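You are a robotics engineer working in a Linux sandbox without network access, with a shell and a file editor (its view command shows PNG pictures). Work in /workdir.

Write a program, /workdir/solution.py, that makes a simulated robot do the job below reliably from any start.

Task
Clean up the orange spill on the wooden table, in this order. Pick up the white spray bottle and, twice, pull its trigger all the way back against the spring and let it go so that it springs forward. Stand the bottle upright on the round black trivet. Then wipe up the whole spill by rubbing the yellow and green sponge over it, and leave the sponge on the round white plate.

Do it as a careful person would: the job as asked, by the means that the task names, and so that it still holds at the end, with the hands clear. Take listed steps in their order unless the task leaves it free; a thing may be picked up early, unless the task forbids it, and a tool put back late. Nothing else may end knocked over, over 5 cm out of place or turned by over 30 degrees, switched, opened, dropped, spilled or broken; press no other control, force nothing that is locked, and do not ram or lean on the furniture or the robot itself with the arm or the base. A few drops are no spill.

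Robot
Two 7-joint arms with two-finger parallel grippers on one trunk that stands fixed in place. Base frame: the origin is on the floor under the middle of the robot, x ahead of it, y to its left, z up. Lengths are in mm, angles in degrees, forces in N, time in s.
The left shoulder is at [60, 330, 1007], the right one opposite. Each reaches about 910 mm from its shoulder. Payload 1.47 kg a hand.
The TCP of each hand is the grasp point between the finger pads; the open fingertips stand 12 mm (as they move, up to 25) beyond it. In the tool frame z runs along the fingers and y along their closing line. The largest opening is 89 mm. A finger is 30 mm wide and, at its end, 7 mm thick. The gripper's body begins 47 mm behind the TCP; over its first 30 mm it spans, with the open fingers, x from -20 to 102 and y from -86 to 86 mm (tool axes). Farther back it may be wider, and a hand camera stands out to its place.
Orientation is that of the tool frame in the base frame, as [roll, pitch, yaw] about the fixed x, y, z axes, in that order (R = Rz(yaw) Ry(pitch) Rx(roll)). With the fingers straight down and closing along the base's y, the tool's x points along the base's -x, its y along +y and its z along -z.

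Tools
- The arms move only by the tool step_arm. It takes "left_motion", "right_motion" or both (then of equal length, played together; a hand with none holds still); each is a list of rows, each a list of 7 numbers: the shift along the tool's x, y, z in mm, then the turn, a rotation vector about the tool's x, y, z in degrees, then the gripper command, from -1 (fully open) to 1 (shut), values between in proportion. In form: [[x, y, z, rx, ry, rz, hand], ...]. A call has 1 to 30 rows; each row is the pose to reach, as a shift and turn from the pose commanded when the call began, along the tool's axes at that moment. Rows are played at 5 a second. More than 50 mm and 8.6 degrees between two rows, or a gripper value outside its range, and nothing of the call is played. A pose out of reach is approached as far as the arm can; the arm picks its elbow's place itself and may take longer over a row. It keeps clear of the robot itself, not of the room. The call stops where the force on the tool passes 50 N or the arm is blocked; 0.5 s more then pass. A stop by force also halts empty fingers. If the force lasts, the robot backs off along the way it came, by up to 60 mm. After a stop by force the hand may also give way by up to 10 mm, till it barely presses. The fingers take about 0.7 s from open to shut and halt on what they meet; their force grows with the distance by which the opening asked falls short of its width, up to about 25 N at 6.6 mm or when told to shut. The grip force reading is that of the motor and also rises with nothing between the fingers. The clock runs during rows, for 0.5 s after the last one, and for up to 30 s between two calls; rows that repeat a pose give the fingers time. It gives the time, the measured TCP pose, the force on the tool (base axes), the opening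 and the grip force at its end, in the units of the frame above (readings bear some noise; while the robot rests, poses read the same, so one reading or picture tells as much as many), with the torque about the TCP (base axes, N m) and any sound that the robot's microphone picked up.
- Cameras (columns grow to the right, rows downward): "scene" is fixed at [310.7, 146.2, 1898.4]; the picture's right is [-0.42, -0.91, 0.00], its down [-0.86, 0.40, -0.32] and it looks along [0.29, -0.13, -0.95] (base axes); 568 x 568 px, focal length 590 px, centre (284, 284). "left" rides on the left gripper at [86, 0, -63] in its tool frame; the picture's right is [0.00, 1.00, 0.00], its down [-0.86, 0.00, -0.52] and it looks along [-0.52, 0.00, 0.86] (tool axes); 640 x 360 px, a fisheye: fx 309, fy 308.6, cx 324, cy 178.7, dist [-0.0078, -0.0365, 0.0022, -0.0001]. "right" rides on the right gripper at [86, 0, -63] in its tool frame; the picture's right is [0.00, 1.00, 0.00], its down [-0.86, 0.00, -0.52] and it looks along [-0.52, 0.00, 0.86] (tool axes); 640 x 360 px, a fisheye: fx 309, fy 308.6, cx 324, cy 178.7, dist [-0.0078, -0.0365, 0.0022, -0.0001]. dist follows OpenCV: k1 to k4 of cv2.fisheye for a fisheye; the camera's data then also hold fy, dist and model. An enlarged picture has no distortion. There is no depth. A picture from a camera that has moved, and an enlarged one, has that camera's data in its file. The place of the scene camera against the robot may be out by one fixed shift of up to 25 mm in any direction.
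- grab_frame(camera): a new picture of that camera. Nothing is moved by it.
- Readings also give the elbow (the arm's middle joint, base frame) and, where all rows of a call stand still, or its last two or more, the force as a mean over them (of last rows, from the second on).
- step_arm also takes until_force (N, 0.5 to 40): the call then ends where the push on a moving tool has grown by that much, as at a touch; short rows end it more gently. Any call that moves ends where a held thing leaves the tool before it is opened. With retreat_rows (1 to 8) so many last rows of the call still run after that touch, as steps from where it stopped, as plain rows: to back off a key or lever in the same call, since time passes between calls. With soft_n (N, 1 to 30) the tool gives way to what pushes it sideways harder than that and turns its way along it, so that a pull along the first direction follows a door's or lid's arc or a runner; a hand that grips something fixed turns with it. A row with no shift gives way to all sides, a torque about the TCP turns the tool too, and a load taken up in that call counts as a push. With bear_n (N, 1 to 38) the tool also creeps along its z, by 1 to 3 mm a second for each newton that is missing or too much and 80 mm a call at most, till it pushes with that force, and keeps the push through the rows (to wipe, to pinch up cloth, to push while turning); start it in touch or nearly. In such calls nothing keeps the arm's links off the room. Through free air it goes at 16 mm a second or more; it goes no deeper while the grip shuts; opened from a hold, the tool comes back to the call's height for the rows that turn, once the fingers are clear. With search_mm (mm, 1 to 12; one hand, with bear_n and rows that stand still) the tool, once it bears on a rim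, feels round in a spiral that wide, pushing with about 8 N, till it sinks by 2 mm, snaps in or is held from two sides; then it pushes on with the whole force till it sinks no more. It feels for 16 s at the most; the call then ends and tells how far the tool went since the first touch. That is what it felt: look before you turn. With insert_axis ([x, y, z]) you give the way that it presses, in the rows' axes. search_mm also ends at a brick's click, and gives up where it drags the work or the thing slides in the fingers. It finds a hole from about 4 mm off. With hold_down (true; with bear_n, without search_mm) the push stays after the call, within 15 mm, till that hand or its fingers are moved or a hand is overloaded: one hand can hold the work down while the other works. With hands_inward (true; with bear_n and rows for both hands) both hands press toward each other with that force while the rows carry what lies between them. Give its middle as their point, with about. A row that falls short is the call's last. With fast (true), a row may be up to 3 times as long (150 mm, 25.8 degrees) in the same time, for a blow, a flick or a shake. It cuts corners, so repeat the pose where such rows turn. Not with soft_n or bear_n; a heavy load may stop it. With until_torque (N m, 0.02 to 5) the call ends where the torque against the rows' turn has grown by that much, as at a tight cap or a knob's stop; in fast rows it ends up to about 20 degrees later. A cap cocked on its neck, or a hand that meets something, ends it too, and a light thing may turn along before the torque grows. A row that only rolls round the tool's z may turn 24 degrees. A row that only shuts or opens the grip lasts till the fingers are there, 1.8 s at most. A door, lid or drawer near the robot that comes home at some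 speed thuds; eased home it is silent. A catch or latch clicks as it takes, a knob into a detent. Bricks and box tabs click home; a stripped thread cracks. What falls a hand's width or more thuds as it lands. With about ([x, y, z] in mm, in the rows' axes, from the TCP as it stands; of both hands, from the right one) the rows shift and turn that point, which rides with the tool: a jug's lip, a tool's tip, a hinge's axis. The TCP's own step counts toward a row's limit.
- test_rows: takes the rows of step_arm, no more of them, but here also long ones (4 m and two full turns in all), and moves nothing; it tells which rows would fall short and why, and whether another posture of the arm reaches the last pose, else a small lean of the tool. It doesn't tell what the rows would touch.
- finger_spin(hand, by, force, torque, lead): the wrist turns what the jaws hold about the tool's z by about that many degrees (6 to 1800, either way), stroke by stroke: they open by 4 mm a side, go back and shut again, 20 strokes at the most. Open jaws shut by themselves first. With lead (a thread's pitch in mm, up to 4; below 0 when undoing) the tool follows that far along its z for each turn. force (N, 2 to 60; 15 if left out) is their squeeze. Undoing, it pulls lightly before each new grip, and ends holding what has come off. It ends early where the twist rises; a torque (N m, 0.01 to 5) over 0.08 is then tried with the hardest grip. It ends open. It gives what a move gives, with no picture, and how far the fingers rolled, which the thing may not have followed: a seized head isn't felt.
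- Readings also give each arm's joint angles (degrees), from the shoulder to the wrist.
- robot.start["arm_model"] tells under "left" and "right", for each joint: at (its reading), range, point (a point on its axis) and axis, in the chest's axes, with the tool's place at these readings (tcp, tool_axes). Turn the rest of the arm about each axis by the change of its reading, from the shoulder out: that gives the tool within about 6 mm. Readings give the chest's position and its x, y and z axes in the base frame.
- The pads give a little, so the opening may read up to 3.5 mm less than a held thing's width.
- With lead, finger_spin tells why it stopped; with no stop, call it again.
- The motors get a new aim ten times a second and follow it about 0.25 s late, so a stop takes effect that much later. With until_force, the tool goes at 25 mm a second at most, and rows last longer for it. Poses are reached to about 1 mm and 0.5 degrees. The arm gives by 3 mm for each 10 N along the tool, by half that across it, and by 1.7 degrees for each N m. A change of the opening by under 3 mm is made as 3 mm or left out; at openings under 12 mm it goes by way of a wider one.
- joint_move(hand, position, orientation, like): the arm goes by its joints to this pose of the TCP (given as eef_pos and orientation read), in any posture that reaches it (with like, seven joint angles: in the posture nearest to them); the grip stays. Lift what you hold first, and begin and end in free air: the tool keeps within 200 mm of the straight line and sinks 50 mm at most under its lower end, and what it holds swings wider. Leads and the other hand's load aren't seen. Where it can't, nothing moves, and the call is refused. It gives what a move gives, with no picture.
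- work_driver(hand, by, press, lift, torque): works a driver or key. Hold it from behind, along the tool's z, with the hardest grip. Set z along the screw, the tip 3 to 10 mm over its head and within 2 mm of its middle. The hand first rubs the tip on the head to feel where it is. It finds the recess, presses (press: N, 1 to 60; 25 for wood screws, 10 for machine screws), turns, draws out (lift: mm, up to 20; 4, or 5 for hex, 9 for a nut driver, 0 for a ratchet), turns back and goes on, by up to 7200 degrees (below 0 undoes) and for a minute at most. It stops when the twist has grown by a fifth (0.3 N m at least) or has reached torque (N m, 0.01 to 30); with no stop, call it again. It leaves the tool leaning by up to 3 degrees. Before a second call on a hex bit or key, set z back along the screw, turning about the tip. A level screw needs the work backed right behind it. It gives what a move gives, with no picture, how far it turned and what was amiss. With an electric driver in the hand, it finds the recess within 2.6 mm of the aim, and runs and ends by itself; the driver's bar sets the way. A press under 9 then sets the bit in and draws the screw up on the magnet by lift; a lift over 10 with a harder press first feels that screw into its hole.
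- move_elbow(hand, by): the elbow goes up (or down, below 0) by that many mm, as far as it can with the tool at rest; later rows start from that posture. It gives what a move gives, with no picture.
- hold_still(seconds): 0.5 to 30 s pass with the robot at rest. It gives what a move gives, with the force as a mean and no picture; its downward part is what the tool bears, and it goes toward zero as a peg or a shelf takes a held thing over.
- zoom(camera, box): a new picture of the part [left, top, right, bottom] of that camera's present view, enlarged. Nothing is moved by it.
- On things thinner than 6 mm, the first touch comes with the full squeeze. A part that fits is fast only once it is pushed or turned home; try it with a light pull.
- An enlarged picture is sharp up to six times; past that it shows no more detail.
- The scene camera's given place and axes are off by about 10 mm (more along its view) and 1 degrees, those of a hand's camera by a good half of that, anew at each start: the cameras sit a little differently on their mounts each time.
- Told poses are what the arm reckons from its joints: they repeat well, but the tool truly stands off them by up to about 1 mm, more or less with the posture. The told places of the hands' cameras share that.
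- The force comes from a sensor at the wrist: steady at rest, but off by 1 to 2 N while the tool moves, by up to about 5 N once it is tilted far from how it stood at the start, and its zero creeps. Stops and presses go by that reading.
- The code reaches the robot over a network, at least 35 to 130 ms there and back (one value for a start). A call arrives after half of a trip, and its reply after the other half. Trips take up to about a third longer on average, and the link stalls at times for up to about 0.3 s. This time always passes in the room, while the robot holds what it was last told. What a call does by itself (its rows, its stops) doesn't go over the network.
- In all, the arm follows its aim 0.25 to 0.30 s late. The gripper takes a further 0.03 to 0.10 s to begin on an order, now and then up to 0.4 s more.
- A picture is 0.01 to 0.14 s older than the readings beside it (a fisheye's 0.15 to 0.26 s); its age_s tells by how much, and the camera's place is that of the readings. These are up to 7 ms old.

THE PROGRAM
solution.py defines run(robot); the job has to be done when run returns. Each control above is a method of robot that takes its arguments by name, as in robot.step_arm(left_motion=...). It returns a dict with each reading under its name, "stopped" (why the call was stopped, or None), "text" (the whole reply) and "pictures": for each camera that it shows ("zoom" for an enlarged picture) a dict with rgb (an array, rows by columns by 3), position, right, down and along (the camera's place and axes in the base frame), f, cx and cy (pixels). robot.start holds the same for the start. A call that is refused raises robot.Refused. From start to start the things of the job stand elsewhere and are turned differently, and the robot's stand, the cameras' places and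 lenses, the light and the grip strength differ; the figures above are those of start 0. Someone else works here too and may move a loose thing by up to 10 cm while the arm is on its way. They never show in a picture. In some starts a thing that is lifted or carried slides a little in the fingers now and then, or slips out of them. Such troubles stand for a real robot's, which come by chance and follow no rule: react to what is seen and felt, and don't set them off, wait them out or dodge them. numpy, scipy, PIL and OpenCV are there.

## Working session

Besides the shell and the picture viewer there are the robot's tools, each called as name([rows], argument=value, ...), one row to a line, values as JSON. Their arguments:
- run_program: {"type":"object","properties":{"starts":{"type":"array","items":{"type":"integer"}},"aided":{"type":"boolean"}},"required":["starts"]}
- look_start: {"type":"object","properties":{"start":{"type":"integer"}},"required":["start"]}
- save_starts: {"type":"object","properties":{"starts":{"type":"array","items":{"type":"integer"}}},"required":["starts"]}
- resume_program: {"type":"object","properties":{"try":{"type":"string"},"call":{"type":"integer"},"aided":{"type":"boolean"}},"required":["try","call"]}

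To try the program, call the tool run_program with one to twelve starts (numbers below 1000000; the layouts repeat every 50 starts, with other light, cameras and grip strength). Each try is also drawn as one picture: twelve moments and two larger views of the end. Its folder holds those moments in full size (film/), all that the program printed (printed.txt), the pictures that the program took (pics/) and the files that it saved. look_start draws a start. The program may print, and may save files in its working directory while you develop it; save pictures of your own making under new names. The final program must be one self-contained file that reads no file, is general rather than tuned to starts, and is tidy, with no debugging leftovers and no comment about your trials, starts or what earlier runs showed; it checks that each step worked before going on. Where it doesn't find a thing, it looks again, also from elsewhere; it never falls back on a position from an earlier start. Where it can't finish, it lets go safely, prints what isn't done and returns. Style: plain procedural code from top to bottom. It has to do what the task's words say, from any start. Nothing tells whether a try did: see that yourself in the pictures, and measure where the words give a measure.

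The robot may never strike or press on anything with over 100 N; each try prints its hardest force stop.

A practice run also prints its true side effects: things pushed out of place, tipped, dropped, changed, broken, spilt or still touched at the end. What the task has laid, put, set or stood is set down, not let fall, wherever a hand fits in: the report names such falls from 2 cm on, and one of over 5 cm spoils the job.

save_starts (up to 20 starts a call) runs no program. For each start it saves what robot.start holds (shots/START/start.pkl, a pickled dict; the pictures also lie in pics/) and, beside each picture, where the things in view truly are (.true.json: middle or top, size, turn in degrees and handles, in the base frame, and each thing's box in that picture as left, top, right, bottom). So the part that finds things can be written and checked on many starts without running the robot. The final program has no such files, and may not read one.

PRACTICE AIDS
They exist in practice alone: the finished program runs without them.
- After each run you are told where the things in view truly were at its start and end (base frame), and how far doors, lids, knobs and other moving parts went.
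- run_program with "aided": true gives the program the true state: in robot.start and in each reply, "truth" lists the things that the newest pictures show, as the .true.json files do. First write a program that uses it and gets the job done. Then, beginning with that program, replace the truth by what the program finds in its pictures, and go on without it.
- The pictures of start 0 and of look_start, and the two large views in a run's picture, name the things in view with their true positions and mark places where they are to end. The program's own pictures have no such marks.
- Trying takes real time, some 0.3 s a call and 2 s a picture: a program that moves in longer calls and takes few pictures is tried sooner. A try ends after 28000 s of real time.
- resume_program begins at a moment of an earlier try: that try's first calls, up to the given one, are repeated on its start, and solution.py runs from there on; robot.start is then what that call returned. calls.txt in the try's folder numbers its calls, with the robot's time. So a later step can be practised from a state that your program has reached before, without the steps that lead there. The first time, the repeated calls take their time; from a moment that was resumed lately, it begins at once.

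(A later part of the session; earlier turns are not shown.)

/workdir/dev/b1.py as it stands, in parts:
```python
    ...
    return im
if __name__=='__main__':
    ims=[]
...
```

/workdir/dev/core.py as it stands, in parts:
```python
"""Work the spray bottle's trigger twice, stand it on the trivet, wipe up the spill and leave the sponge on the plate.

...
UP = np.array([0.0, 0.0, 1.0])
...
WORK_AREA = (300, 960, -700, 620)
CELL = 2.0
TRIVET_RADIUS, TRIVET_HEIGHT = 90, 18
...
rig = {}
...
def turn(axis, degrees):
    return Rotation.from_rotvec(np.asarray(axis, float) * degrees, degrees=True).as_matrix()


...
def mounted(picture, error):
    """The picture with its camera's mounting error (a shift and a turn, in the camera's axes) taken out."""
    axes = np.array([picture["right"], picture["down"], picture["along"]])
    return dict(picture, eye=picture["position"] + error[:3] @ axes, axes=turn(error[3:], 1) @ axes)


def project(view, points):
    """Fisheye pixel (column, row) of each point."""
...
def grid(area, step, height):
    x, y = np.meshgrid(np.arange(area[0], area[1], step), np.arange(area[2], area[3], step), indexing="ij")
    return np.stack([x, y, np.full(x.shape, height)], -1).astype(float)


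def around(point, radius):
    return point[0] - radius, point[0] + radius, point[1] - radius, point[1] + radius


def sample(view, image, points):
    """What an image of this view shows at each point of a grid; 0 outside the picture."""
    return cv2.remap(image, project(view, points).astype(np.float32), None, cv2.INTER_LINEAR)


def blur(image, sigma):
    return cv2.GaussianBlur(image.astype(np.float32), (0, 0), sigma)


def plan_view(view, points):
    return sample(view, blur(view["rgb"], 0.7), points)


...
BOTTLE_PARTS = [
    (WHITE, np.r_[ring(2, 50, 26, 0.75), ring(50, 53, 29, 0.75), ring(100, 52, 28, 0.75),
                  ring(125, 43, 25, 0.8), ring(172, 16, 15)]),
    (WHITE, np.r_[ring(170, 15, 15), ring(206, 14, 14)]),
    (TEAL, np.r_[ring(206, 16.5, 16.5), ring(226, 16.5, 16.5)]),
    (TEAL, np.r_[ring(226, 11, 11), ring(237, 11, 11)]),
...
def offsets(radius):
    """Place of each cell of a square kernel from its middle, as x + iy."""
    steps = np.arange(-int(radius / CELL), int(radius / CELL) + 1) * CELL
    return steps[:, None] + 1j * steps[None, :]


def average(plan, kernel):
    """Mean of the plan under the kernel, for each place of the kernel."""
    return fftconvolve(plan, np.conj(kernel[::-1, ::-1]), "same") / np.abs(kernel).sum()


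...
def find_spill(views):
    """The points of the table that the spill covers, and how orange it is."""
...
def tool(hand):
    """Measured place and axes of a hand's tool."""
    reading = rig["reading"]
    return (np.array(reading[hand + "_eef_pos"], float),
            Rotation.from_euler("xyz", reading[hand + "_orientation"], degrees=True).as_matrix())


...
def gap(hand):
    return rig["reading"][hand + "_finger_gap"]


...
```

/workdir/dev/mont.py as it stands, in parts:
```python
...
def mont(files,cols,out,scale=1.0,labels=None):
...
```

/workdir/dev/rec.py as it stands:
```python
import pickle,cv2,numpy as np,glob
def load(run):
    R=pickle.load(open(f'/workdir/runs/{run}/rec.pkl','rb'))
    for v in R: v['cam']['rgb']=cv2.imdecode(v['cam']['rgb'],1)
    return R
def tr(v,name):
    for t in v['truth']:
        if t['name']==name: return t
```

```bash
cd /workdir; for s in 54 61 60 57; do echo == $s; grep -v '^ *\.[0-9]' runs/011_start$s/log.txt | cut -c1-170 | grep -v 'check_hold True\|trigger_angle\|holds_sp'; done
```

```text
== 54
> survey call 3
< survey [view view view view view view view view]  
< calibrate {left:[4.6, -3.0, -0.3, 0.3, -0.1, 0.2] right:[-6.6, -6.0, -2.5, -0.1, 0.5, 0.0]} 860.4  
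< find_spill spill([653.  50. 860.] n 1191 size [68. 82.  0.] lvl 0.56)  
< find_trivet [516.0, -338.0, 878.4]  truth [515.0, -335.0, 869.0] -67.0 0 score 0.56/0.19
< find_bottle bottle(foot [646.1 -73.7 860.4] yaw 41 lean 0.0 m 0.69 s 3608)  truth [648.0, -71.0, 995.0] 40.0 0 
> pick_up_bottle call 21
 < find_bottle bottle(foot [646.  -73.6 860.4] yaw 40 lean 0.0 m 0.74 s 1426)  truth [648.0, -71.0, 995.0] 40.0 0 
 < find_bottle bottle(foot [646.4 -73.7 860.4] yaw 40 lean 0.0 m 0.80 s 1854)  truth [648.0, -71.0, 995.0] 40.0 0 
 > put_bottle_back call 35
 < put_bottle_back None  
< pick_up_bottle False  
< find_bottle bottle(foot [655.6 -71.8 860.4] yaw 41 lean 0.0 m 0.71 s 1115)  truth [657.0, -68.0, 995.0] 40.0 0 
> pick_up_bottle call 42
 < find_bottle bottle(foot [655.4 -71.5 860.4] yaw 40 lean 0.0 m 0.75 s 1429)  truth [657.0, -68.0, 995.0] 40.0 0 
 < find_bottle bottle(foot [655.8 -71.  860.4] yaw 40 lean 0.0 m 0.79 s 1778)  truth [657.0, -68.0, 995.0] 40.0 0 
 > put_bottle_back call 56
 < put_bottle_back None  
< pick_up_bottle False  
< find_bottle bottle(foot [655.9 -70.8 860.4] yaw 40 lean 0.0 m 0.70 s 1087)  truth [658.0, -67.0, 995.0] 40.0 0 
> pick_up_bottle call 63
 < find_bottle bottle(foot [656.1 -70.4 860.4] yaw 40 lean 0.0 m 0.74 s 1404)  truth [658.0, -67.0, 995.0] 40.0 0 
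 < find_bottle bottle(foot [656.6 -70.2 860.4] yaw 40 lean 0.0 m 0.80 s 1769)  truth [658.0, -67.0, 995.0] 40.0 0 
< pick_up_bottle True  
> pull_trigger call 77
< pull_trigger True  
> stand_on_trivet call 101
 < find_trivet [514.0, -338.0, 878.4]  truth [515.0, -335.0, 869.0] -67.0 0 score 0.34/0.19
 < find_trivet None  truth [515.0, -335.0, 869.0] -67.0 0 score 0.16/0.19
 < lower True  
< stand_on_trivet True  
< find_bottle bottle(foot [ 518.  -339.6  878.4] yaw 9 lean 0.0 m 0.69 s 904)  truth [521.0, -337.0, 1013.0] 9.0 0 
< find_trivet [518.0, -336.0, 878.4]  truth [515.0, -335.0, 869.0] -67.0 0 score 0.20/0.19
< find_sponge {top:[510.0, -42.0, 892.4] heading:162}  truth [511.0, -43.0, 876.0]   score 0.93/0.35
< find_plate [654.0, 254.0, 866.4]  truth [654.0, 255.0, 870.0] 82.0 0 score 0.84/0.40
> pick_up_sponge call 122
 < find_sponge {top:[512.0, -44.0, 892.4] heading:162}  truth [511.0, -43.0, 876.0]   score 0.91/0.35
 < find_sponge {top:[512.0, -44.0, 892.4] heading:162}  truth [511.0, -43.0, 876.0]   score 0.91/0.35
< pick_up_sponge True  
> rub call 132
 < lower True  
 < spill_left [[] 1.00]  
< rub True  
> lay_on_plate call 144
 < find_plate [654.0, 256.0, 866.4]  truth [654.0, 255.0, 870.0] 82.0 0 score 0.64/0.40
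 < lower True  
< lay_on_plate True  
< find_sponge {top:[656.0, 254.0, 892.4] heading:171}  truth [654.0, 254.0, 882.0]   score 0.71/0.35
< find_plate [654.0, 254.0, 866.4]  truth [654.0, 255.0, 870.0] 82.0 0 score 0.84/0.40
Done: two pulls, bottle on the trivet, spill wiped up, sponge on the plate.
== 61
> survey call 3
< survey [view view view view view view view view]  
< calibrate {left:[1.3, -1.9, 5.0, -0.3, 1.0, -0.8] right:[-2.9, -3.6, -8.3, -0.6, 0.6, -1.0]} 860.9  
< find_spill spill([603. 100. 861.] n 1225 size [68. 82.  0.] lvl 0.56)  
< find_trivet [482.0, -286.0, 878.9]  truth [484.0, -285.0, 869.0] 178.0 0 score 0.61/0.19
< find_bottle bottle(foot [641.5 -74.  860.9] yaw -100 lean 0.0 m 0.69 s 4579)  truth [641.0, -76.0, 995.0] -101.0 0 
> pick_up_bottle call 21
 < find_bottle bottle(foot [640.9 -73.2 860.9] yaw -99 lean 0.0 m 0.70 s 1089)  truth [641.0, -76.0, 995.0] -101.0 0 
 < find_bottle bottle(foot [640.9 -73.2 860.9] yaw -99 lean 0.0 m 0.74 s 1465)  truth [641.0, -76.0, 995.0] -101.0 0 
< pick_up_bottle True  
> pull_trigger call 35
< pull_trigger True  
> stand_on_trivet call 59
 < find_trivet [482.0, -282.0, 878.9]  truth [484.0, -285.0, 869.0] 178.0 0 score 0.45/0.19
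 < find_trivet [484.0, -286.0, 878.9]  truth [484.0, -285.0, 869.0] 178.0 0 score 0.32/0.19
 < find_trivet [484.0, -286.0, 878.9]  truth [484.0, -285.0, 869.0] 178.0 0 score 0.32/0.19
 < lower True  
< stand_on_trivet True  
< find_bottle bottle(foot [ 495.6 -286.7  878.9] yaw -165 lean 0.0 m 0.71 s 643)  truth [492.0, -284.0, 1013.0] -164.0 0 
< find_trivet [486.0, -286.0, 878.9]  truth [484.0, -285.0, 869.0] 178.0 0 score 0.35/0.19
< find_sponge {top:[448.0, 110.0, 892.9] heading:126}  truth [448.0, 110.0, 876.0]   score 0.92/0.35
< find_plate [594.0, 374.0, 866.9]  truth [595.0, 375.0, 870.0] -61.0 0 score 0.70/0.40
> pick_up_sponge call 85
 < find_sponge {top:[448.0, 108.0, 892.9] heading:126}  truth [448.0, 110.0, 876.0]   score 0.91/0.35
 < find_sponge {top:[448.0, 108.0, 892.9] heading:126}  truth [448.0, 110.0, 876.0]   score 0.91/0.35
< pick_up_sponge True  
> rub call 95
 < lower True  
 < spill_left [[] 1.00]  
< rub True  
> lay_on_plate call 108
 < find_plate [596.0, 374.0, 866.9]  truth [595.0, 375.0, 870.0] -61.0 0 score 0.65/0.40
 < lower True  
< lay_on_plate True  
< find_sponge None  truth [594.0, 375.0, 882.0]   score 0.15/0.35
> survey call 120
< survey [view view view view view view view view]  
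< find_sponge {top:[596.0, 376.0, 892.9] heading:6}  truth [594.0, 375.0, 882.0]   score 0.43/0.35
< find_plate [594.0, 374.0, 866.9]  truth [595.0, 375.0, 870.0] -61.0 0 score 0.69/0.40
Done: two pulls, bottle on the trivet, spill wiped up, sponge on the plate.
== 60
> survey call 3
< survey [view view view view view view view view]  
< calibrate {left:[4.5, -0.0, 2.1, 0.3, 0.4, 0.0] right:[4.2, -3.7, -10.2, -0.3, 0.6, -0.5]} 860.6  
< find_spill spill([603.   0. 861.] n 1177 size [68. 82.  0.] lvl 0.55)  
< find_trivet [474.0, -434.0, 878.6]  truth [473.0, -431.0, 869.0] 100.0 0 score 0.38/0.19
< find_bottle bottle(foot [ 493.2 -161.1  860.6] yaw -38 lean 0.0 m 0.74 s 4475)  truth [494.0, -163.0, 995.0] -38.0 0 
> pick_up_bottle call 21
 < find_bottle bottle(foot [ 490.6 -163.1  860.6] yaw -36 lean 0.0 m 0.74 s 1027)  truth [494.0, -163.0, 995.0] -38.0 0 
 < find_bottle bottle(foot [ 489.9 -163.3  860.6] yaw -36 lean 0.0 m 0.80 s 1477)  truth [494.0, -163.0, 995.0] -38.0 0 
< pick_up_bottle True  
> pull_trigger call 35
< pull_trigger True  
> stand_on_trivet call 59
 < find_trivet [474.0, -434.0, 878.6]  truth [473.0, -431.0, 869.0] 100.0 0 score 0.24/0.19
 < find_trivet [474.0, -432.0, 878.6]  truth [473.0, -431.0, 869.0] 100.0 0 score 0.26/0.19
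 < lower True  
< stand_on_trivet True  
< find_bottle bottle(foot [ 474.6 -434.8  878.6] yaw -4 lean 0.0 m 0.78 s 895)  truth [478.0, -433.0, 1013.0] -4.0 0 
< find_trivet None  truth [473.0, -431.0, 869.0] 100.0 0 score 0.13/0.19
> survey call 77
< survey [view view view view view view view view]  
< find_trivet [486.0, -404.0, 878.6]  truth [473.0, -431.0, 869.0] 100.0 0 score 0.20/0.19
< find_sponge {top:[466.0, -52.0, 892.6] heading:6}  truth [465.0, -53.0, 876.0]   score 0.92/0.35
< find_plate [572.0, 222.0, 866.6]  truth [573.0, 223.0, 870.0] -114.0 0 score 0.84/0.40
> pick_up_sponge call 98
 < find_sponge {top:[466.0, -54.0, 892.6] heading:6}  truth [465.0, -53.0, 876.0]   score 0.91/0.35
 < find_sponge {top:[466.0, -54.0, 892.6] heading:6}  truth [465.0, -53.0, 876.0]   score 0.91/0.35
< pick_up_sponge True  
> rub call 108
 < lower True  
 < spill_left [[] 1.00]  
< rub True  
> lay_on_plate call 120
 < find_plate [572.0, 224.0, 866.6]  truth [573.0, 223.0, 870.0] -114.0 0 score 0.67/0.40
 < lower True  
< lay_on_plate True  
< find_sponge {top:[572.0, 222.0, 892.6] heading:168}  truth [572.0, 222.0, 882.0]   score 0.81/0.35
< find_plate [574.0, 222.0, 866.6]  truth [573.0, 223.0, 870.0] -114.0 0 score 0.84/0.40
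Done: two pulls, bottle on the trivet, spill wiped up, sponge on the plate.
== 57
> survey call 3
< survey [view view view view view view view view]  
< calibrate {left:[2.9, -0.5, -9.2, -1.0, -0.0, -0.5] right:[2.8, 3.0, 0.1, 0.1, -0.3, -0.5]} 860.5  
< find_spill spill([653.  52. 860.] n 1118 size [64. 78.  0.] lvl 0.53)  
< find_trivet [522.0, -308.0, 878.5]  truth [522.0, -309.0, 869.0] 135.0 0 score 0.46/0.19
< find_bottle bottle(foot [ 508.5 -103.8  860.5] yaw 157 lean 0.0 m 0.74 s 5198)  truth [506.0, -104.0, 995.0] 155.0 0 
> pick_up_bottle call 21
 < find_bottle bottle(foot [ 505.9 -107.7  860.5] yaw 154 lean 0.0 m 0.78 s 1275)  truth [506.0, -104.0, 995.0] 155.0 0 
 < find_bottle bottle(foot [ 505.8 -107.7  860.5] yaw 154 lean 0.0 m 0.84 s 1962)  truth [506.0, -104.0, 995.0] 155.0 0 
< pick_up_bottle True  
> pull_trigger call 35
< pull_trigger True  
> stand_on_trivet call 59
 < find_trivet [524.0, -308.0, 878.5]  truth [522.0, -309.0, 869.0] 135.0 0 score 0.26/0.19
 < find_trivet [522.0, -302.0, 878.5]  truth [522.0, -309.0, 869.0] 135.0 0 score 0.30/0.19
 < lower True  
< stand_on_trivet True  
< find_bottle bottle(foot [ 524.9 -300.4  878.5] yaw -167 lean 0.0 m 0.74 s 891)  truth [522.0, -300.0, 1013.0] -167.0 0 
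< find_trivet [522.0, -308.0, 878.5]  truth [522.0, -309.0, 869.0] 135.0 0 score 0.33/0.19
< find_sponge {top:[514.0, 54.0, 892.5] heading:78}  truth [514.0, 54.0, 876.0]   score 0.94/0.35
< find_plate [602.0, 358.0, 866.5]  truth [602.0, 358.0, 870.0] -60.0 0 score 0.70/0.40
> pick_up_sponge call 80
 < find_sponge {top:[514.0, 54.0, 892.5] heading:78}  truth [514.0, 54.0, 876.0]   score 0.91/0.35
 < find_sponge {top:[514.0, 54.0, 892.5] heading:78}  truth [514.0, 54.0, 876.0]   score 0.91/0.35
< pick_up_sponge True  
> rub call 90
 < lower True  
 < spill_left [[] 1.00]  
< rub True  
> lay_on_plate call 102
 < find_plate [602.0, 358.0, 866.5]  truth [602.0, 358.0, 870.0] -60.0 0 score 0.64/0.40
 < lower True  
< lay_on_plate True  
< find_sponge None  truth [602.0, 358.0, 882.0]   score 0.35/0.35
> survey call 114
< survey [view view view view view view view view]  
< find_sponge {top:[604.0, 360.0, 892.5] heading:3}  truth [602.0, 358.0, 882.0]   score 0.61/0.35
< find_plate [602.0, 358.0, 866.5]  truth [602.0, 358.0, 870.0] -60.0 0 score 0.70/0.40
Done: two pulls, bottle on the trivet, spill wiped up, sponge on the plate.
```

```bash
cd /workdir; cut -c1-220 runs/011_start54/log.txt | sed -n '20,70p'; sed -n 30,45p runs/011_start54/calls.txt | cut -c1-250
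```

```text
< find_bottle bottle(foot [646.1 -73.7 860.4] yaw 41 lean 0.0 m 0.69 s 3608)  truth [648.0, -71.0, 995.0] 40.0 0 
  .21 t35 s l [440, 260, 1250, -35, 28] j[2, -50, -4, 138, 43, 45, -54] F[0.1, -0.1, 0.4] gap 88.9/0.1  
> pick_up_bottle call 21
   .22 t37 s r [592, -119, 1192, 40, 45] j[3, -10, 13, 109, 29, 42, -39] F[0.1, -0.1, 1.1] gap 88.9/0.0  
 < find_bottle bottle(foot [646.  -73.6 860.4] yaw 40 lean 0.0 m 0.74 s 1426)  truth [648.0, -71.0, 995.0] 40.0 0 
   .26 t41 s r [618, -96, 1156, 40, 45] j[4, -4, 15, 109, 28, 35, -38] F[0.0, -0.1, 1.2] gap 88.9/0.1  
 < find_bottle bottle(foot [646.4 -73.7 860.4] yaw 40 lean 0.0 m 0.80 s 1854)  truth [648.0, -71.0, 995.0] 40.0 0 
   .30 t45 s r [646, -73, 1120, 40, 45] j[5, 4, 16, 106, 26, 29, -37] F[-0.2, -0.1, 1.6] gap 88.9/0.0  
   .34 t48 s r [646, -74, 1120, 40, 45] j[5, 4, 16, 106, 26, 29, -37] F[-0.7, 0.7, 1.9] gap 23.9/27.7  
   .35 t50 s r [646, -74, 1161, 40, 45] j[5, 3, 16, 101, 23, 35, -34] F[-0.1, -0.3, 1.1] gap 0.0/22.4 STOP stopped in row 5 (right hand): the held thing left the tool; the commanded pose is now the 
 > put_bottle_back call 35
    .37 t53 s r [646, -74, 1161, 40, 45] j[5, 3, 16, 101, 23, 35, -34] F[0.0, 0.1, 1.4] gap 88.9/0.0  
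    .38 t55 s r [587, -125, 1238, 40, 45] j[2, -10, 12, 102, 27, 49, -36] F[0.0, 0.1, 1.1] gap 88.9/0.1  
 < put_bottle_back None  
< pick_up_bottle False  
< find_bottle bottle(foot [655.6 -71.8 860.4] yaw 41 lean 0.0 m 0.71 s 1115)  truth [657.0, -68.0, 995.0] 40.0 0 
  .42 t58 s l [440, 260, 1250, -35, 28] j[2, -50, -4, 138, 43, 45, -54] F[0.0, -0.2, 0.6] gap 88.9/0.1  
> pick_up_bottle call 42
   .43 t59 s r [602, -117, 1191, 40, 45] j[3, -8, 13, 107, 28, 42, -39] F[-0.2, -0.2, 1.6] gap 88.9/0.0  
 < find_bottle bottle(foot [655.4 -71.5 860.4] yaw 40 lean 0.0 m 0.75 s 1429)  truth [657.0, -68.0, 995.0] 40.0 0 
   .47 t62 s r [628, -94, 1155, 41, 45] j[5, -2, 14, 107, 27, 35, -38] F[0.0, 0.0, 1.0] gap 88.9/0.1  
 < find_bottle bottle(foot [655.8 -71.  860.4] yaw 40 lean 0.0 m 0.79 s 1778)  truth [657.0, -68.0, 995.0] 40.0 0 
   .51 t66 s r [656, -71, 1121, 40, 45] j[6, 6, 16, 104, 25, 29, -36] F[-0.4, -0.1, 1.6] gap 88.9/0.0  
   .55 t70 s r [656, -71, 1121, 40, 45] j[6, 6, 16, 104, 25, 29, -36] F[-0.4, 0.5, 2.0] gap 23.9/27.5  
   .56 t72 s r [656, -71, 1162, 40, 45] j[6, 5, 15, 99, 22, 35, -33] F[0.0, -0.2, 1.4] gap 0.0/22.2 STOP stopped in row 4 (right hand): the held thing left the tool; the commanded pose is now the 
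 > put_bottle_back call 56
    .58 t74 s r [656, -71, 1162, 40, 45] j[6, 5, 15, 99, 22, 35, -33] F[0.1, -0.2, 1.4] gap 88.9/0.0  
    .59 t76 s r [596, -122, 1239, 40, 45] j[3, -8, 12, 100, 26, 48, -36] F[-0.1, -0.2, 1.1] gap 88.9/0.2  
 < put_bottle_back None  
< pick_up_bottle False  
< find_bottle bottle(foot [655.9 -70.8 860.4] yaw 40 lean 0.0 m 0.70 s 1087)  truth [658.0, -67.0, 995.0] 40.0 0 
  .63 t80 s l [440, 260, 1250, -35, 28] j[2, -50, -4, 138, 43, 45, -54] F[-0.3, -0.3, 0.8] gap 88.9/0.1  
> pick_up_bottle call 63
   .64 t81 s r [602, -116, 1191, 40, 45] j[4, -8, 12, 108, 28, 41, -37] F[-0.1, 0.0, 1.5] gap 88.9/0.1  
 < find_bottle bottle(foot [656.1 -70.4 860.4] yaw 40 lean 0.0 m 0.74 s 1404)  truth [658.0, -67.0, 995.0] 40.0 0 
   .68 t84 s r [629, -93, 1156, 40, 45] j[5, -2, 14, 106, 26, 35, -36] F[-0.1, 0.0, 1.5] gap 88.9/0.0  
 < find_bottle bottle(foot [656.6 -70.2 860.4] yaw 40 lean 0.0 m 0.80 s 1769)  truth [658.0, -67.0, 995.0] 40.0 0 
   .72 t88 s r [656, -70, 1121, 40, 45] j[7, 6, 15, 104, 24, 29, -35] F[-0.2, -0.1, 1.4] gap 88.9/0.0  
   .76 t91 s r [656, -70, 1120, 40, 45] j[7, 6, 15, 104, 24, 29, -35] F[-0.7, 0.5, 1.8] gap 23.9/27.6  
   .77 t94 s r [656, -70, 1160, 40, 45] j[7, 5, 15, 99, 22, 35, -33] F[0.0, 0.0, -6.5] gap 23.9/28.1  
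< pick_up_bottle True  
> pull_trigger call 77
   .78 t95 s r [657, -71, 1160, 21, 45] j[12, 4, 12, 102, -5, 30, 6] F[0.0, -0.1, -6.6] gap 23.9/28.5  
   .79 t98 s l [618, 53, 1125, -69, 0] j[38, 8, -30, 116, 110, 68, -125] F[-0.3, -0.1, 0.6] gap 88.9/0.1  
 < check_hold True  rel [-0.4, 0.0, -0.9] truth [660.0, -68.0, 1036.0] 22.0 0 
   .82 t101 s l [645, -11, 1107, -69, 0] j[40, 17, -26, 108, 117, 65, -127] F[0.0, -0.3, 0.9] gap 88.9/0.1  
 < check_hold True  rel [-0.7, 0.0, -0.6] truth [660.0, -68.0, 1036.0] 22.0 0 
   .85 t104 s l [666, -67, 1108, -69, 0] j[41, 24, -24, 98, 120, 60, -125] F[-0.1, -0.2, 1.0] gap 88.9/0.0  
 < check_hold True  rel [-0.3, 0.0, 0.7] truth [660.0, -68.0, 1036.0] 22.0 0 
   .88 t107 s l [666, -64, 1106, -69, 0] j[41, 24, -24, 98, 120, 60, -125] F[0.3, 2.8, 0.5] gap 53.2/26.8  
 < check_hold True  rel [-0.9, 0.0, 0.7] truth [662.0, -71.0, 1036.0] 21.0 1 
30 44.6 s step_arm
31 45.8 s hold_still
32 45.9 s grab_frame
33 46.0 s grab_frame
34 48.0 s step_arm
35 49.8 s step_arm
36 50.9 s hold_still
37 52.7 s step_arm
38 54.6 s step_arm
39 55.7 s hold_still
40 55.9 s grab_frame
41 56.0 s grab_frame
42 57.8 s step_arm
43 58.9 s step_arm
44 60.0 s hold_still
45 60.1 s grab_frame
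```

View /workdir/runs/011_start54/film.png

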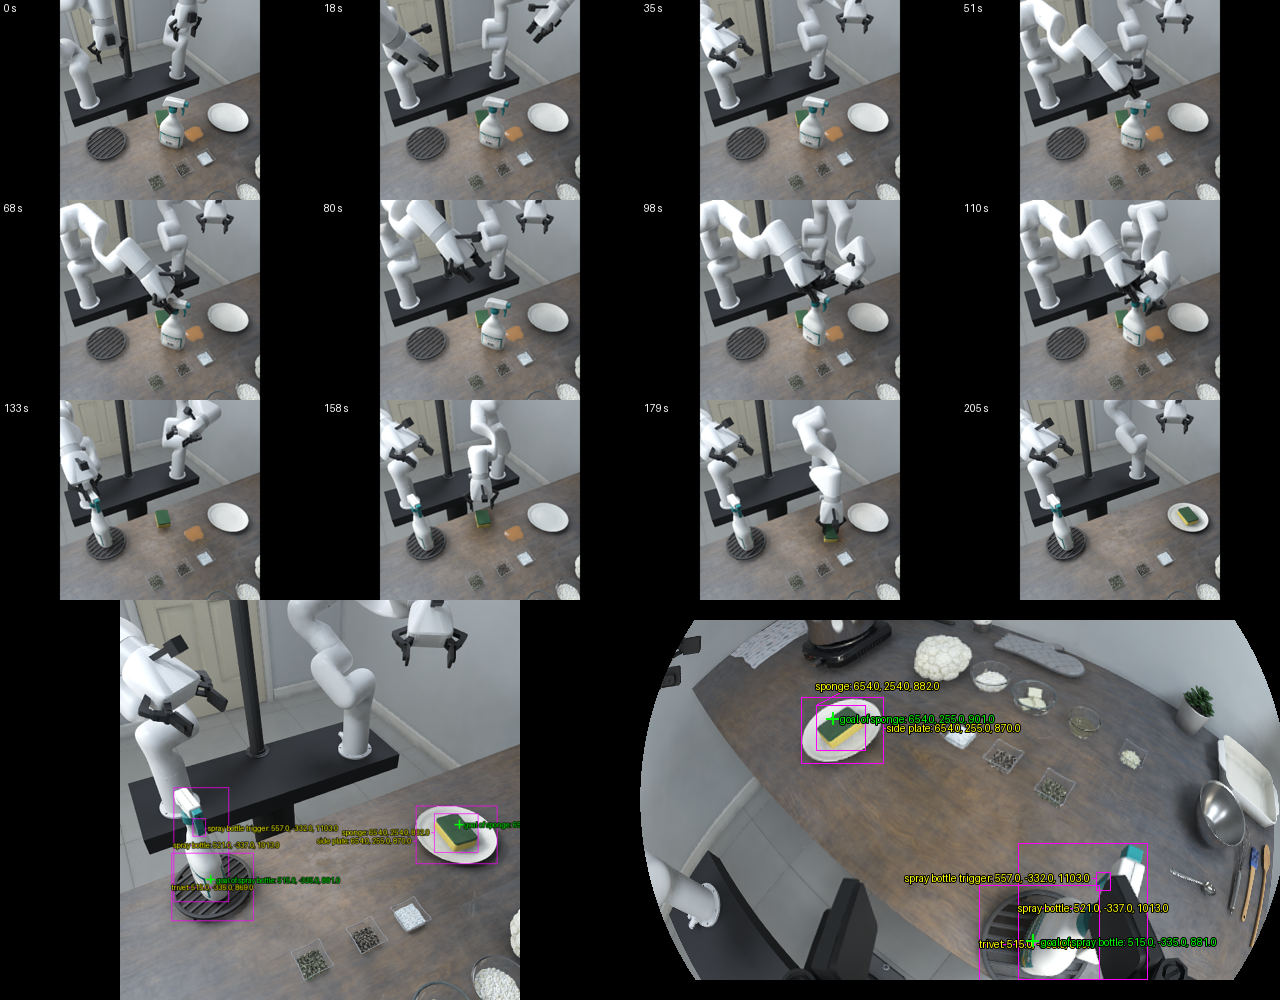

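```bash
cd /workdir; cat dev/mont.py; cat dev/f2.py; cat > dev/t1.py <<'E'
import sys; sys.path.insert(0,'/workdir/dev')
from core import *
import rec, pickle
from mont import mont
ims=[];labs=[]
for run in ['011_start55','011_start59','011_start63']:
    R=rec.load(run); rig.update(pickle.load(open(f'runs/{run}/cal.pkl','rb')))
    vs=[v for v in R if v['tag'] in('stand_on_trivet',)][:4]
    for v in vs:
        ims.append(v['cam']['rgb'][...,::-1]); labs.append(f"{run} {v['call']} {v['name']}")
mont(ims,4,'/tmp/m.png',0.7,labs)
E
python dev/t1.py
```

```text
import cv2,numpy as np,sys
def mont(files,cols,out,scale=1.0,labels=None):
    ims=[]
    for i,f in enumerate(files):
        im=cv2.imread(f) if isinstance(f,str) else f.copy()
        if scale!=1: im=cv2.resize(im,None,fx=scale,fy=scale,interpolation=cv2.INTER_AREA if scale<1 else cv2.INTER_CUBIC)
        if labels: cv2.putText(im,str(labels[i]),(5,20),0,0.7,(0,0,255),2)
        ims.append(im)
    h=max(i.shape[0] for i in ims); w=max(i.shape[1] for i in ims)
    rows=(len(ims)+cols-1)//cols
    M=np.zeros((rows*h,cols*w,3),np.uint8)
    for i,im in enumerate(ims):
        M[i//cols*h:i//cols*h+im.shape[0],i%cols*w:i%cols*w+im.shape[1]]=im
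    cv2.imwrite(out,M)
import sys; sys.path.insert(0,'dev')
from rec import *
import core, time
from core import *
CAL=pickle.load(open('dev/cal.pkl','rb'))
SC={}
_b=core.best_cell
def bc(cells,score,least):
    best=np.unravel_index(score.argmax(),score.shape); m=score.copy(); m[np.linalg.norm(cells-cells[best],axis=-1)<110]=0; SC['s']='%.2f/%.2f'%(score.max(),m.max()); return _b(cells,score,0)
core.best_cell=bc
for run in sorted(CAL):
    R=load(run); rig.update(CAL[run]); V=[v for v in R if v['name']!='scene']
    for v in V: v['view']=mounted(dict(v['cam'],hand=v['name']),rig['mount'][v['name']])
    s=run[9:].ljust(3); T={t['name']:t for x in V if x['tag']=='survey' for t in x['truth']}
    get=lambda tag,h='left right':[x['view'] for x in V if x['tag']==tag and x['name'] in h]
    for tag in('survey','presented','over trivet','placed'):
        c=find_trivet(get(tag)); s+=' |T %3.0f %s'%(apart(c,np.array(T['trivet']['centre'])),SC['s'])
    for tag in('survey','bottle done','over plate','end'):
        c=find_plate(get(tag)); s+=' |P %3.0f %s'%(apart(c,np.array(T['side plate']['centre'])),SC['s'])
    sp=find_spill(get('survey')); s+=' |spill %s %s %.2f'%(len(sp['points']),np.ptp(sp['points'],axis=0)[:2],sp['level'])
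    for tag in('bottle done','wipe check','end'):
        l,q=spill_left(get(tag),sp); s+=' %d %.2f'%(len(l),q)
    print(s)
```

View /tmp/m.png

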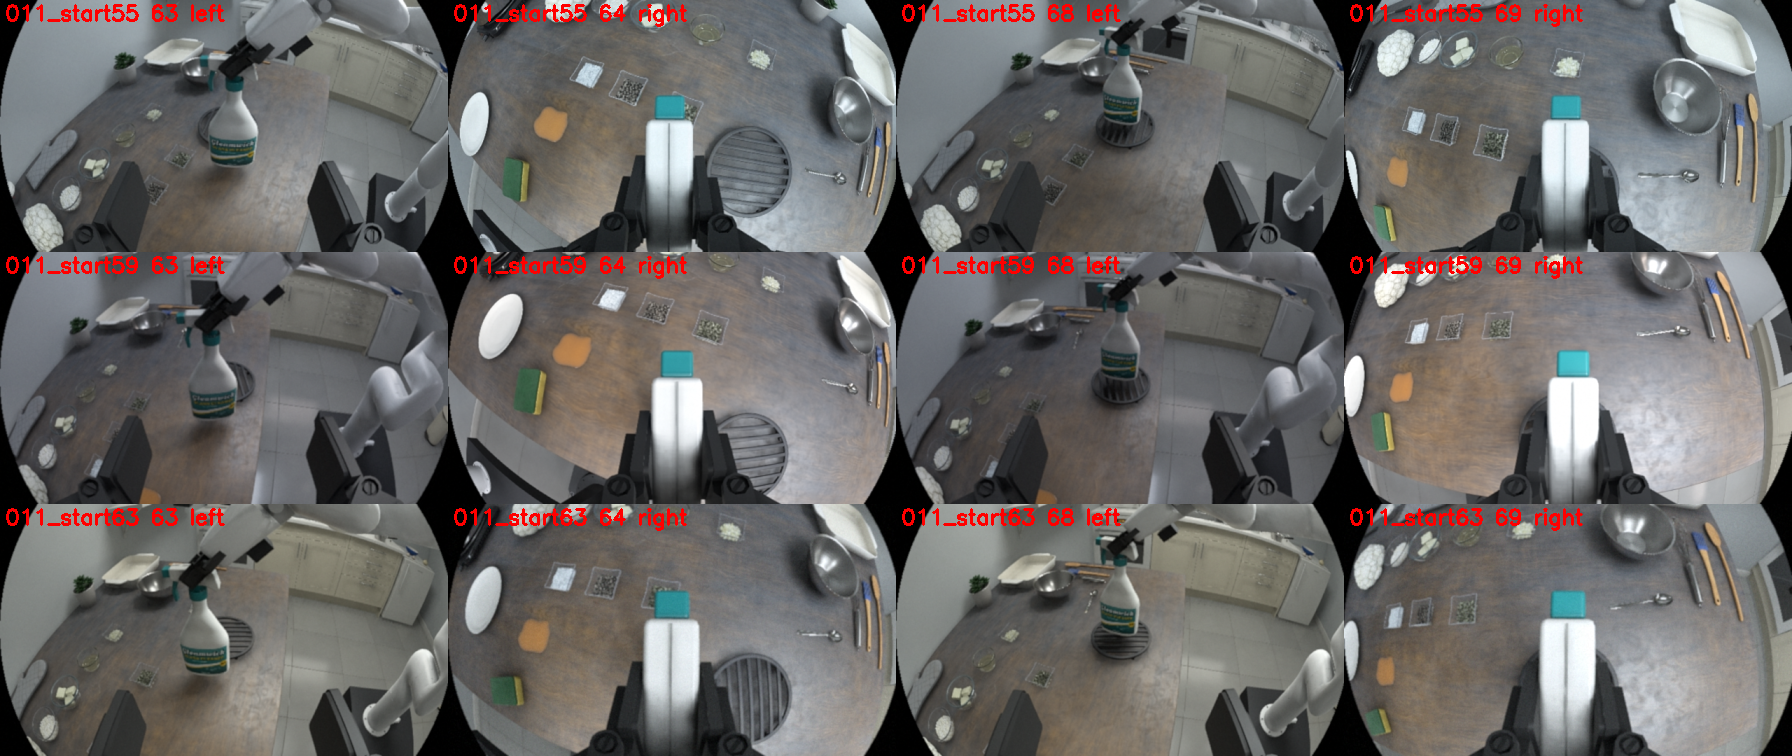

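```bash
cd /workdir; cat > dev/t2.py <<'E'
import sys; sys.path.insert(0,'/workdir/dev')
from core import *
import rec, pickle
from mont import mont
ims=[];labs=[]
def fingers(v,view):
    r=v['r']; h=v['name']; rig['reading']=r
    place,axes=tool(h); g=gap(h)/2
    out=[]
    for s in(-1,1):
        tip=12+13*(1-g/44.5)**0.5
        pts=np.array([[x,s*y,z] for x in(-18,18) for y,z in((g-2,tip+3),(g+11,tip+3),(g-2,-50),(g+32,-30),(g+45,-50))])
        out.append(cv2.convexHull(np.round(project(view,place+pts@axes.T)).astype(np.int32)))
    return out
for run,tags in [('011_start55',['survey','stand_on_trivet']),('011_start61',['survey','stand_on_trivet','rub','lay_on_plate'])]:
    R=rec.load(run); rig.update(pickle.load(open(f'runs/{run}/cal.pkl','rb')))
    for t in tags:
        vs=[v for v in R if v['tag']==t]
        v=vs[1] if t=='stand_on_trivet' else vs[0]
        view=mounted(v['cam'],rig['mount'][v['name']])
        im=np.clip(v['cam']['rgb'][...,::-1]*1.5,0,255).astype(np.uint8).copy()
        cv2.polylines(im,fingers(v,view),True,(0,255,0))
        ims.append(im); labs.append(f"{run} {v['call']} {v['name']}")
mont(ims,2,'/tmp/m.png',1,labs)
E
python dev/t2.py
```

```text
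(no output)
```

View /tmp/m.png

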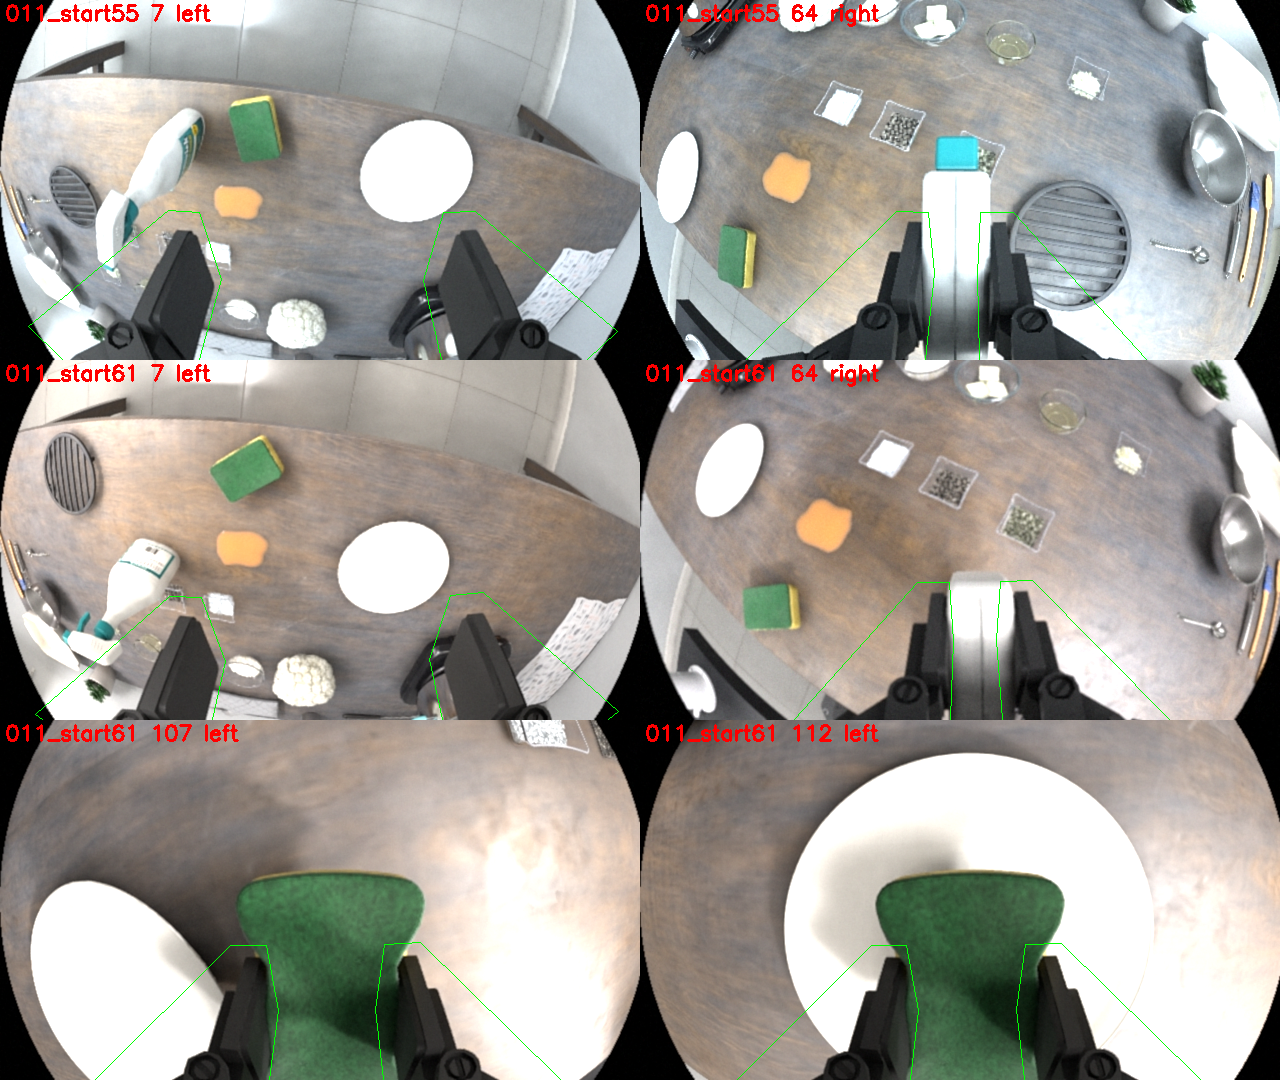

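```bash
cd /workdir; cat > dev/t3.py <<'E'
import sys; sys.path.insert(0,'/workdir/dev')
from core import *
import core
import rec, pickle, glob, os, time
from mont import mont
from multiprocessing import Pool
def blot(view,solids):
    rgb=view['rgb'].copy()
    for s in solids: cv2.fillConvexPoly(rgb,cv2.convexHull(np.round(project(view,s)).astype(np.int32)),0)
    return dict(view,rgb=rgb)
def fingers(h):
    place,axes=tool(h); g=gap(h)/2
    tip=25-13*(g/44.5)**2
    return [place+np.array([[x,s*y,z] for x in(-16,16) for y,z in((g-1,tip),(g+9,tip),(g-1,-50),(g+30,-50))])@axes.T for s in(-1,1)]
def bsolids(t):
    ax=turn(UP,t['yaw']+180); foot=np.array(t['centre'])-135*UP
    return [foot+(p*[1.1,1.2,1])@ax.T for _,p in BOTTLE_PARTS]
def groups(run):
    R=rec.load(run); rig.update(pickle.load(open(f'runs/{run}/cal.pkl','rb')))
    T={}; G=[]; last=None
    for v in R:
        for t in v['truth']: T[t['name']]=t
        rig['reading']=v['r']
        v['raw']=mounted(dict(v['cam'],hand=v['name']),rig['mount'][v['name']])
        v['nof']=blot(v['raw'],fingers(v['name']))
        v['view']=blot(v['nof'],bsolids(T['spray bottle'])) if 'spray bottle' in T and v['call']>20 else v['nof']
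        if last and last['tag']==v['tag'] and (v['call']==last['call']+1 or (v['tag']=='survey' and v['call']<=last['call']+3)): G[-1]['v'].append(v)
        else: G.append(dict(tag=v['tag'],v=[v],call=v['call']))
        G[-1]['T']=dict(T); last=v
    return G
def edges_of(views,cells):
    edges=shown=0
    for view in views:
        plan=plan_view(view,cells)
        seen=cv2.erode(np.uint8(sample(view,np.uint8(view['rgb'].max(-1)>12),cells)),np.ones((5,5)))
        down,across=np.gradient(np.log(blur(plan.mean(-1),0.6)+10))
        slope=down+1j*across
        w=seen/np.sum((cells-view['eye'])**2,-1)*400**2
        edges,shown=edges+w*slope**2/(abs(slope)**2+0.03**2),shown+w
    return edges/(shown+0.1),shown/(shown+0.1)
def round2(edges,shown,inner,outer):
    z=offsets(outer); band=(abs(z)>inner)*(abs(z)<outer); sectors=np.floor(np.angle(z)/(np.pi/6))%12
    tot=w=0
    for k in range(12):
        ker=1.0*band*(sectors==k)
        s=np.maximum(average(shown,ker),0); a=np.maximum(average(edges,ker*np.exp(2j*np.angle(z))).real,0)
        tot=tot+np.sqrt(a*s); w=w+s
    return (tot/(w+1.5))**2
def score(views,area=WORK_AREA):
    cells=grid(area,CELL,rig['table']+TRIVET_HEIGHT-2)
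    edges,shown=edges_of(views,cells)
    disc=1.0*(abs(offsets(TRIVET_RADIUS))<TRIVET_RADIUS-15)
    bars=abs(average(edges,disc))/(average(shown,disc)+0.1)
    return cells,round2(edges,shown,TRIVET_RADIUS-11,TRIVET_RADIUS+2),bars
def one(run):
    s=run[4:].ljust(8)
    for g in groups(run):
        if g['tag'] in('stand_on_trivet','spray') or g['call']<20:
            t=np.array(g['T']['trivet']['centre']); 
            cells,r,b=score([v['view'] for v in g['v']]); sc=r*np.minimum(b/0.25,1)
            d=np.linalg.norm((cells-t)[...,:2],axis=-1); i=np.unravel_index(np.where(d<30,sc,0).argmax(),sc.shape)
            s+=' |%s %2.0f %.2f(%.2f) %.2f/%.2f'%(g['tag'][:2],d[i],sc[i],b[i],sc[(d>35)&(d<150)].max(),sc[d>150].max())
    return s
if __name__=='__main__':
    runs=sorted(os.path.basename(p) for p in glob.glob('runs/01[01]_*'))
    for s in Pool(6).map(one,runs): print(s)
E
nproc; time python dev/t3.py
```

```text
2
start12  |su  6 0.44(0.43) 0.18/0.20 |st  4 0.48(0.52) 0.16/0.19 |st  6 0.41(0.37) 0.18/0.28 |st  6 0.40(0.31) 0.21/0.34 |st 15 0.35(0.28) 0.23/0.27 |st  7 0.41(0.33) 0.18/0.34 |st  7 0.40(0.30) 0.22/0.33 |sp  3 0.46(0.38) 0.16/0.15
start2   |su  2 0.46(0.46) 0.14/0.10 |st  3 0.46(0.46) 0.14/0.13 |st  2 0.41(0.33) 0.21/0.09 |sp  2 0.44(0.30) 0.10/0.08
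start50  |su  2 0.42(0.30) 0.12/0.12 |st  2 0.40(0.29) 0.09/0.14 |st  6 0.43(0.29) 0.13/0.09 |sp  2 0.45(0.30) 0.11/0.09
start51  |su  2 0.44(0.29) 0.09/0.15 |st  2 0.37(0.23) 0.08/0.26 |st  7 0.45(0.32) 0.13/0.28 |sp  0 0.43(0.31) 0.10/0.29
start53  |su  2 0.42(0.37) 0.10/0.17 |st  4 0.41(0.34) 0.12/0.19 |st  8 0.42(0.33) 0.18/0.13 |sp  2 0.43(0.31) 0.10/0.13
start54  |su  3 0.45(0.35) 0.12/0.17 |sp  1 0.46(0.52) 0.16/0.24 |sp  1 0.46(0.53) 0.17/0.22 |st  1 0.42(0.38) 0.17/0.10 |st  6 0.41(0.31) 0.16/0.09 |sp  1 0.44(0.32) 0.17/0.10
start55  |su  2 0.40(0.36) 0.10/0.13 |st  3 0.47(0.32) 0.11/0.18 |st  9 0.42(0.28) 0.14/0.25 |sp  0 0.42(0.29) 0.10/0.12
start56  |su  2 0.43(0.37) 0.15/0.17 |st  2 0.45(0.50) 0.22/0.15 |st  7 0.39(0.34) 0.18/0.22 |sp  2 0.45(0.32) 0.12/0.10
start57  |su  1 0.40(0.36) 0.11/0.16 |st  1 0.44(0.49) 0.16/0.10 |st  7 0.40(0.34) 0.22/0.09 |sp  1 0.43(0.31) 0.13/0.10
start58  |su  4 0.37(0.28) 0.09/0.17 |st  4 0.40(0.29) 0.10/0.23 |st  8 0.40(0.34) 0.18/0.16 |sp  2 0.41(0.30) 0.09/0.16
start59  |su  2 0.41(0.33) 0.11/0.19 |st  2 0.43(0.40) 0.12/0.22 |st  8 0.43(0.28) 0.15/0.09 |st  8 0.40(0.27) 0.15/0.11 |st  8 0.43(0.34) 0.21/0.11 |st  8 0.40(0.28) 0.17/0.11 |st  8 0.43(0.32) 0.20/0.11
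start60  |su  3 0.36(0.33) 0.11/0.18 |st  3 0.43(0.36) 0.11/0.27 |st  7 0.43(0.29) 0.15/0.08 |sp  1 0.43(0.27) 0.10/0.18
start61  |su  2 0.49(0.56) 0.17/0.19 |st  4 0.47(0.58) 0.23/0.26 |st  7 0.40(0.36) 0.17/0.17 |st  7 0.39(0.35) 0.17/0.17 |sp  1 0.44(0.41) 0.19/0.14
start63  |su  2 0.46(0.33) 0.18/0.12 |st  2 0.46(0.50) 0.22/0.13 |st  9 0.39(0.37) 0.20/0.12
real	0m27.256s
user	0m41.703s
sys	0m9.030s
```

```bash
cd /workdir; cat > dev/s1.py <<'E'
import sys; sys.path.insert(0,'/workdir/dev')
from t3 import *
ims=[];labs=[]
for run in sys.argv[1:]:
    G=groups(run); sp=find_spill([v['raw'] for v in G[0]['v']]); c=sp['points'].mean(0)
    cells=grid(around(c,110),0.75,rig['table'])
    vs=[v for g in G for v in g['v'] if g['tag'] in('wipe','rub')]
    for v in [vs[0],vs[2],vs[3],vs[-2],vs[-1]]:
        p=plan_view(v['raw'],cells)[::-1,::-1]; p=p*130/np.median(p)
        ims.append(np.clip(p[...,::-1],0,255).astype(np.uint8)); labs.append(f"{run[9:]} {v['call']} {v['name']}")
mont(ims,5,'/tmp/m.png',1,labs)
E
python dev/s1.py 011_start50 011_start53 011_start58 011_start61
```

```text
(no output)
```

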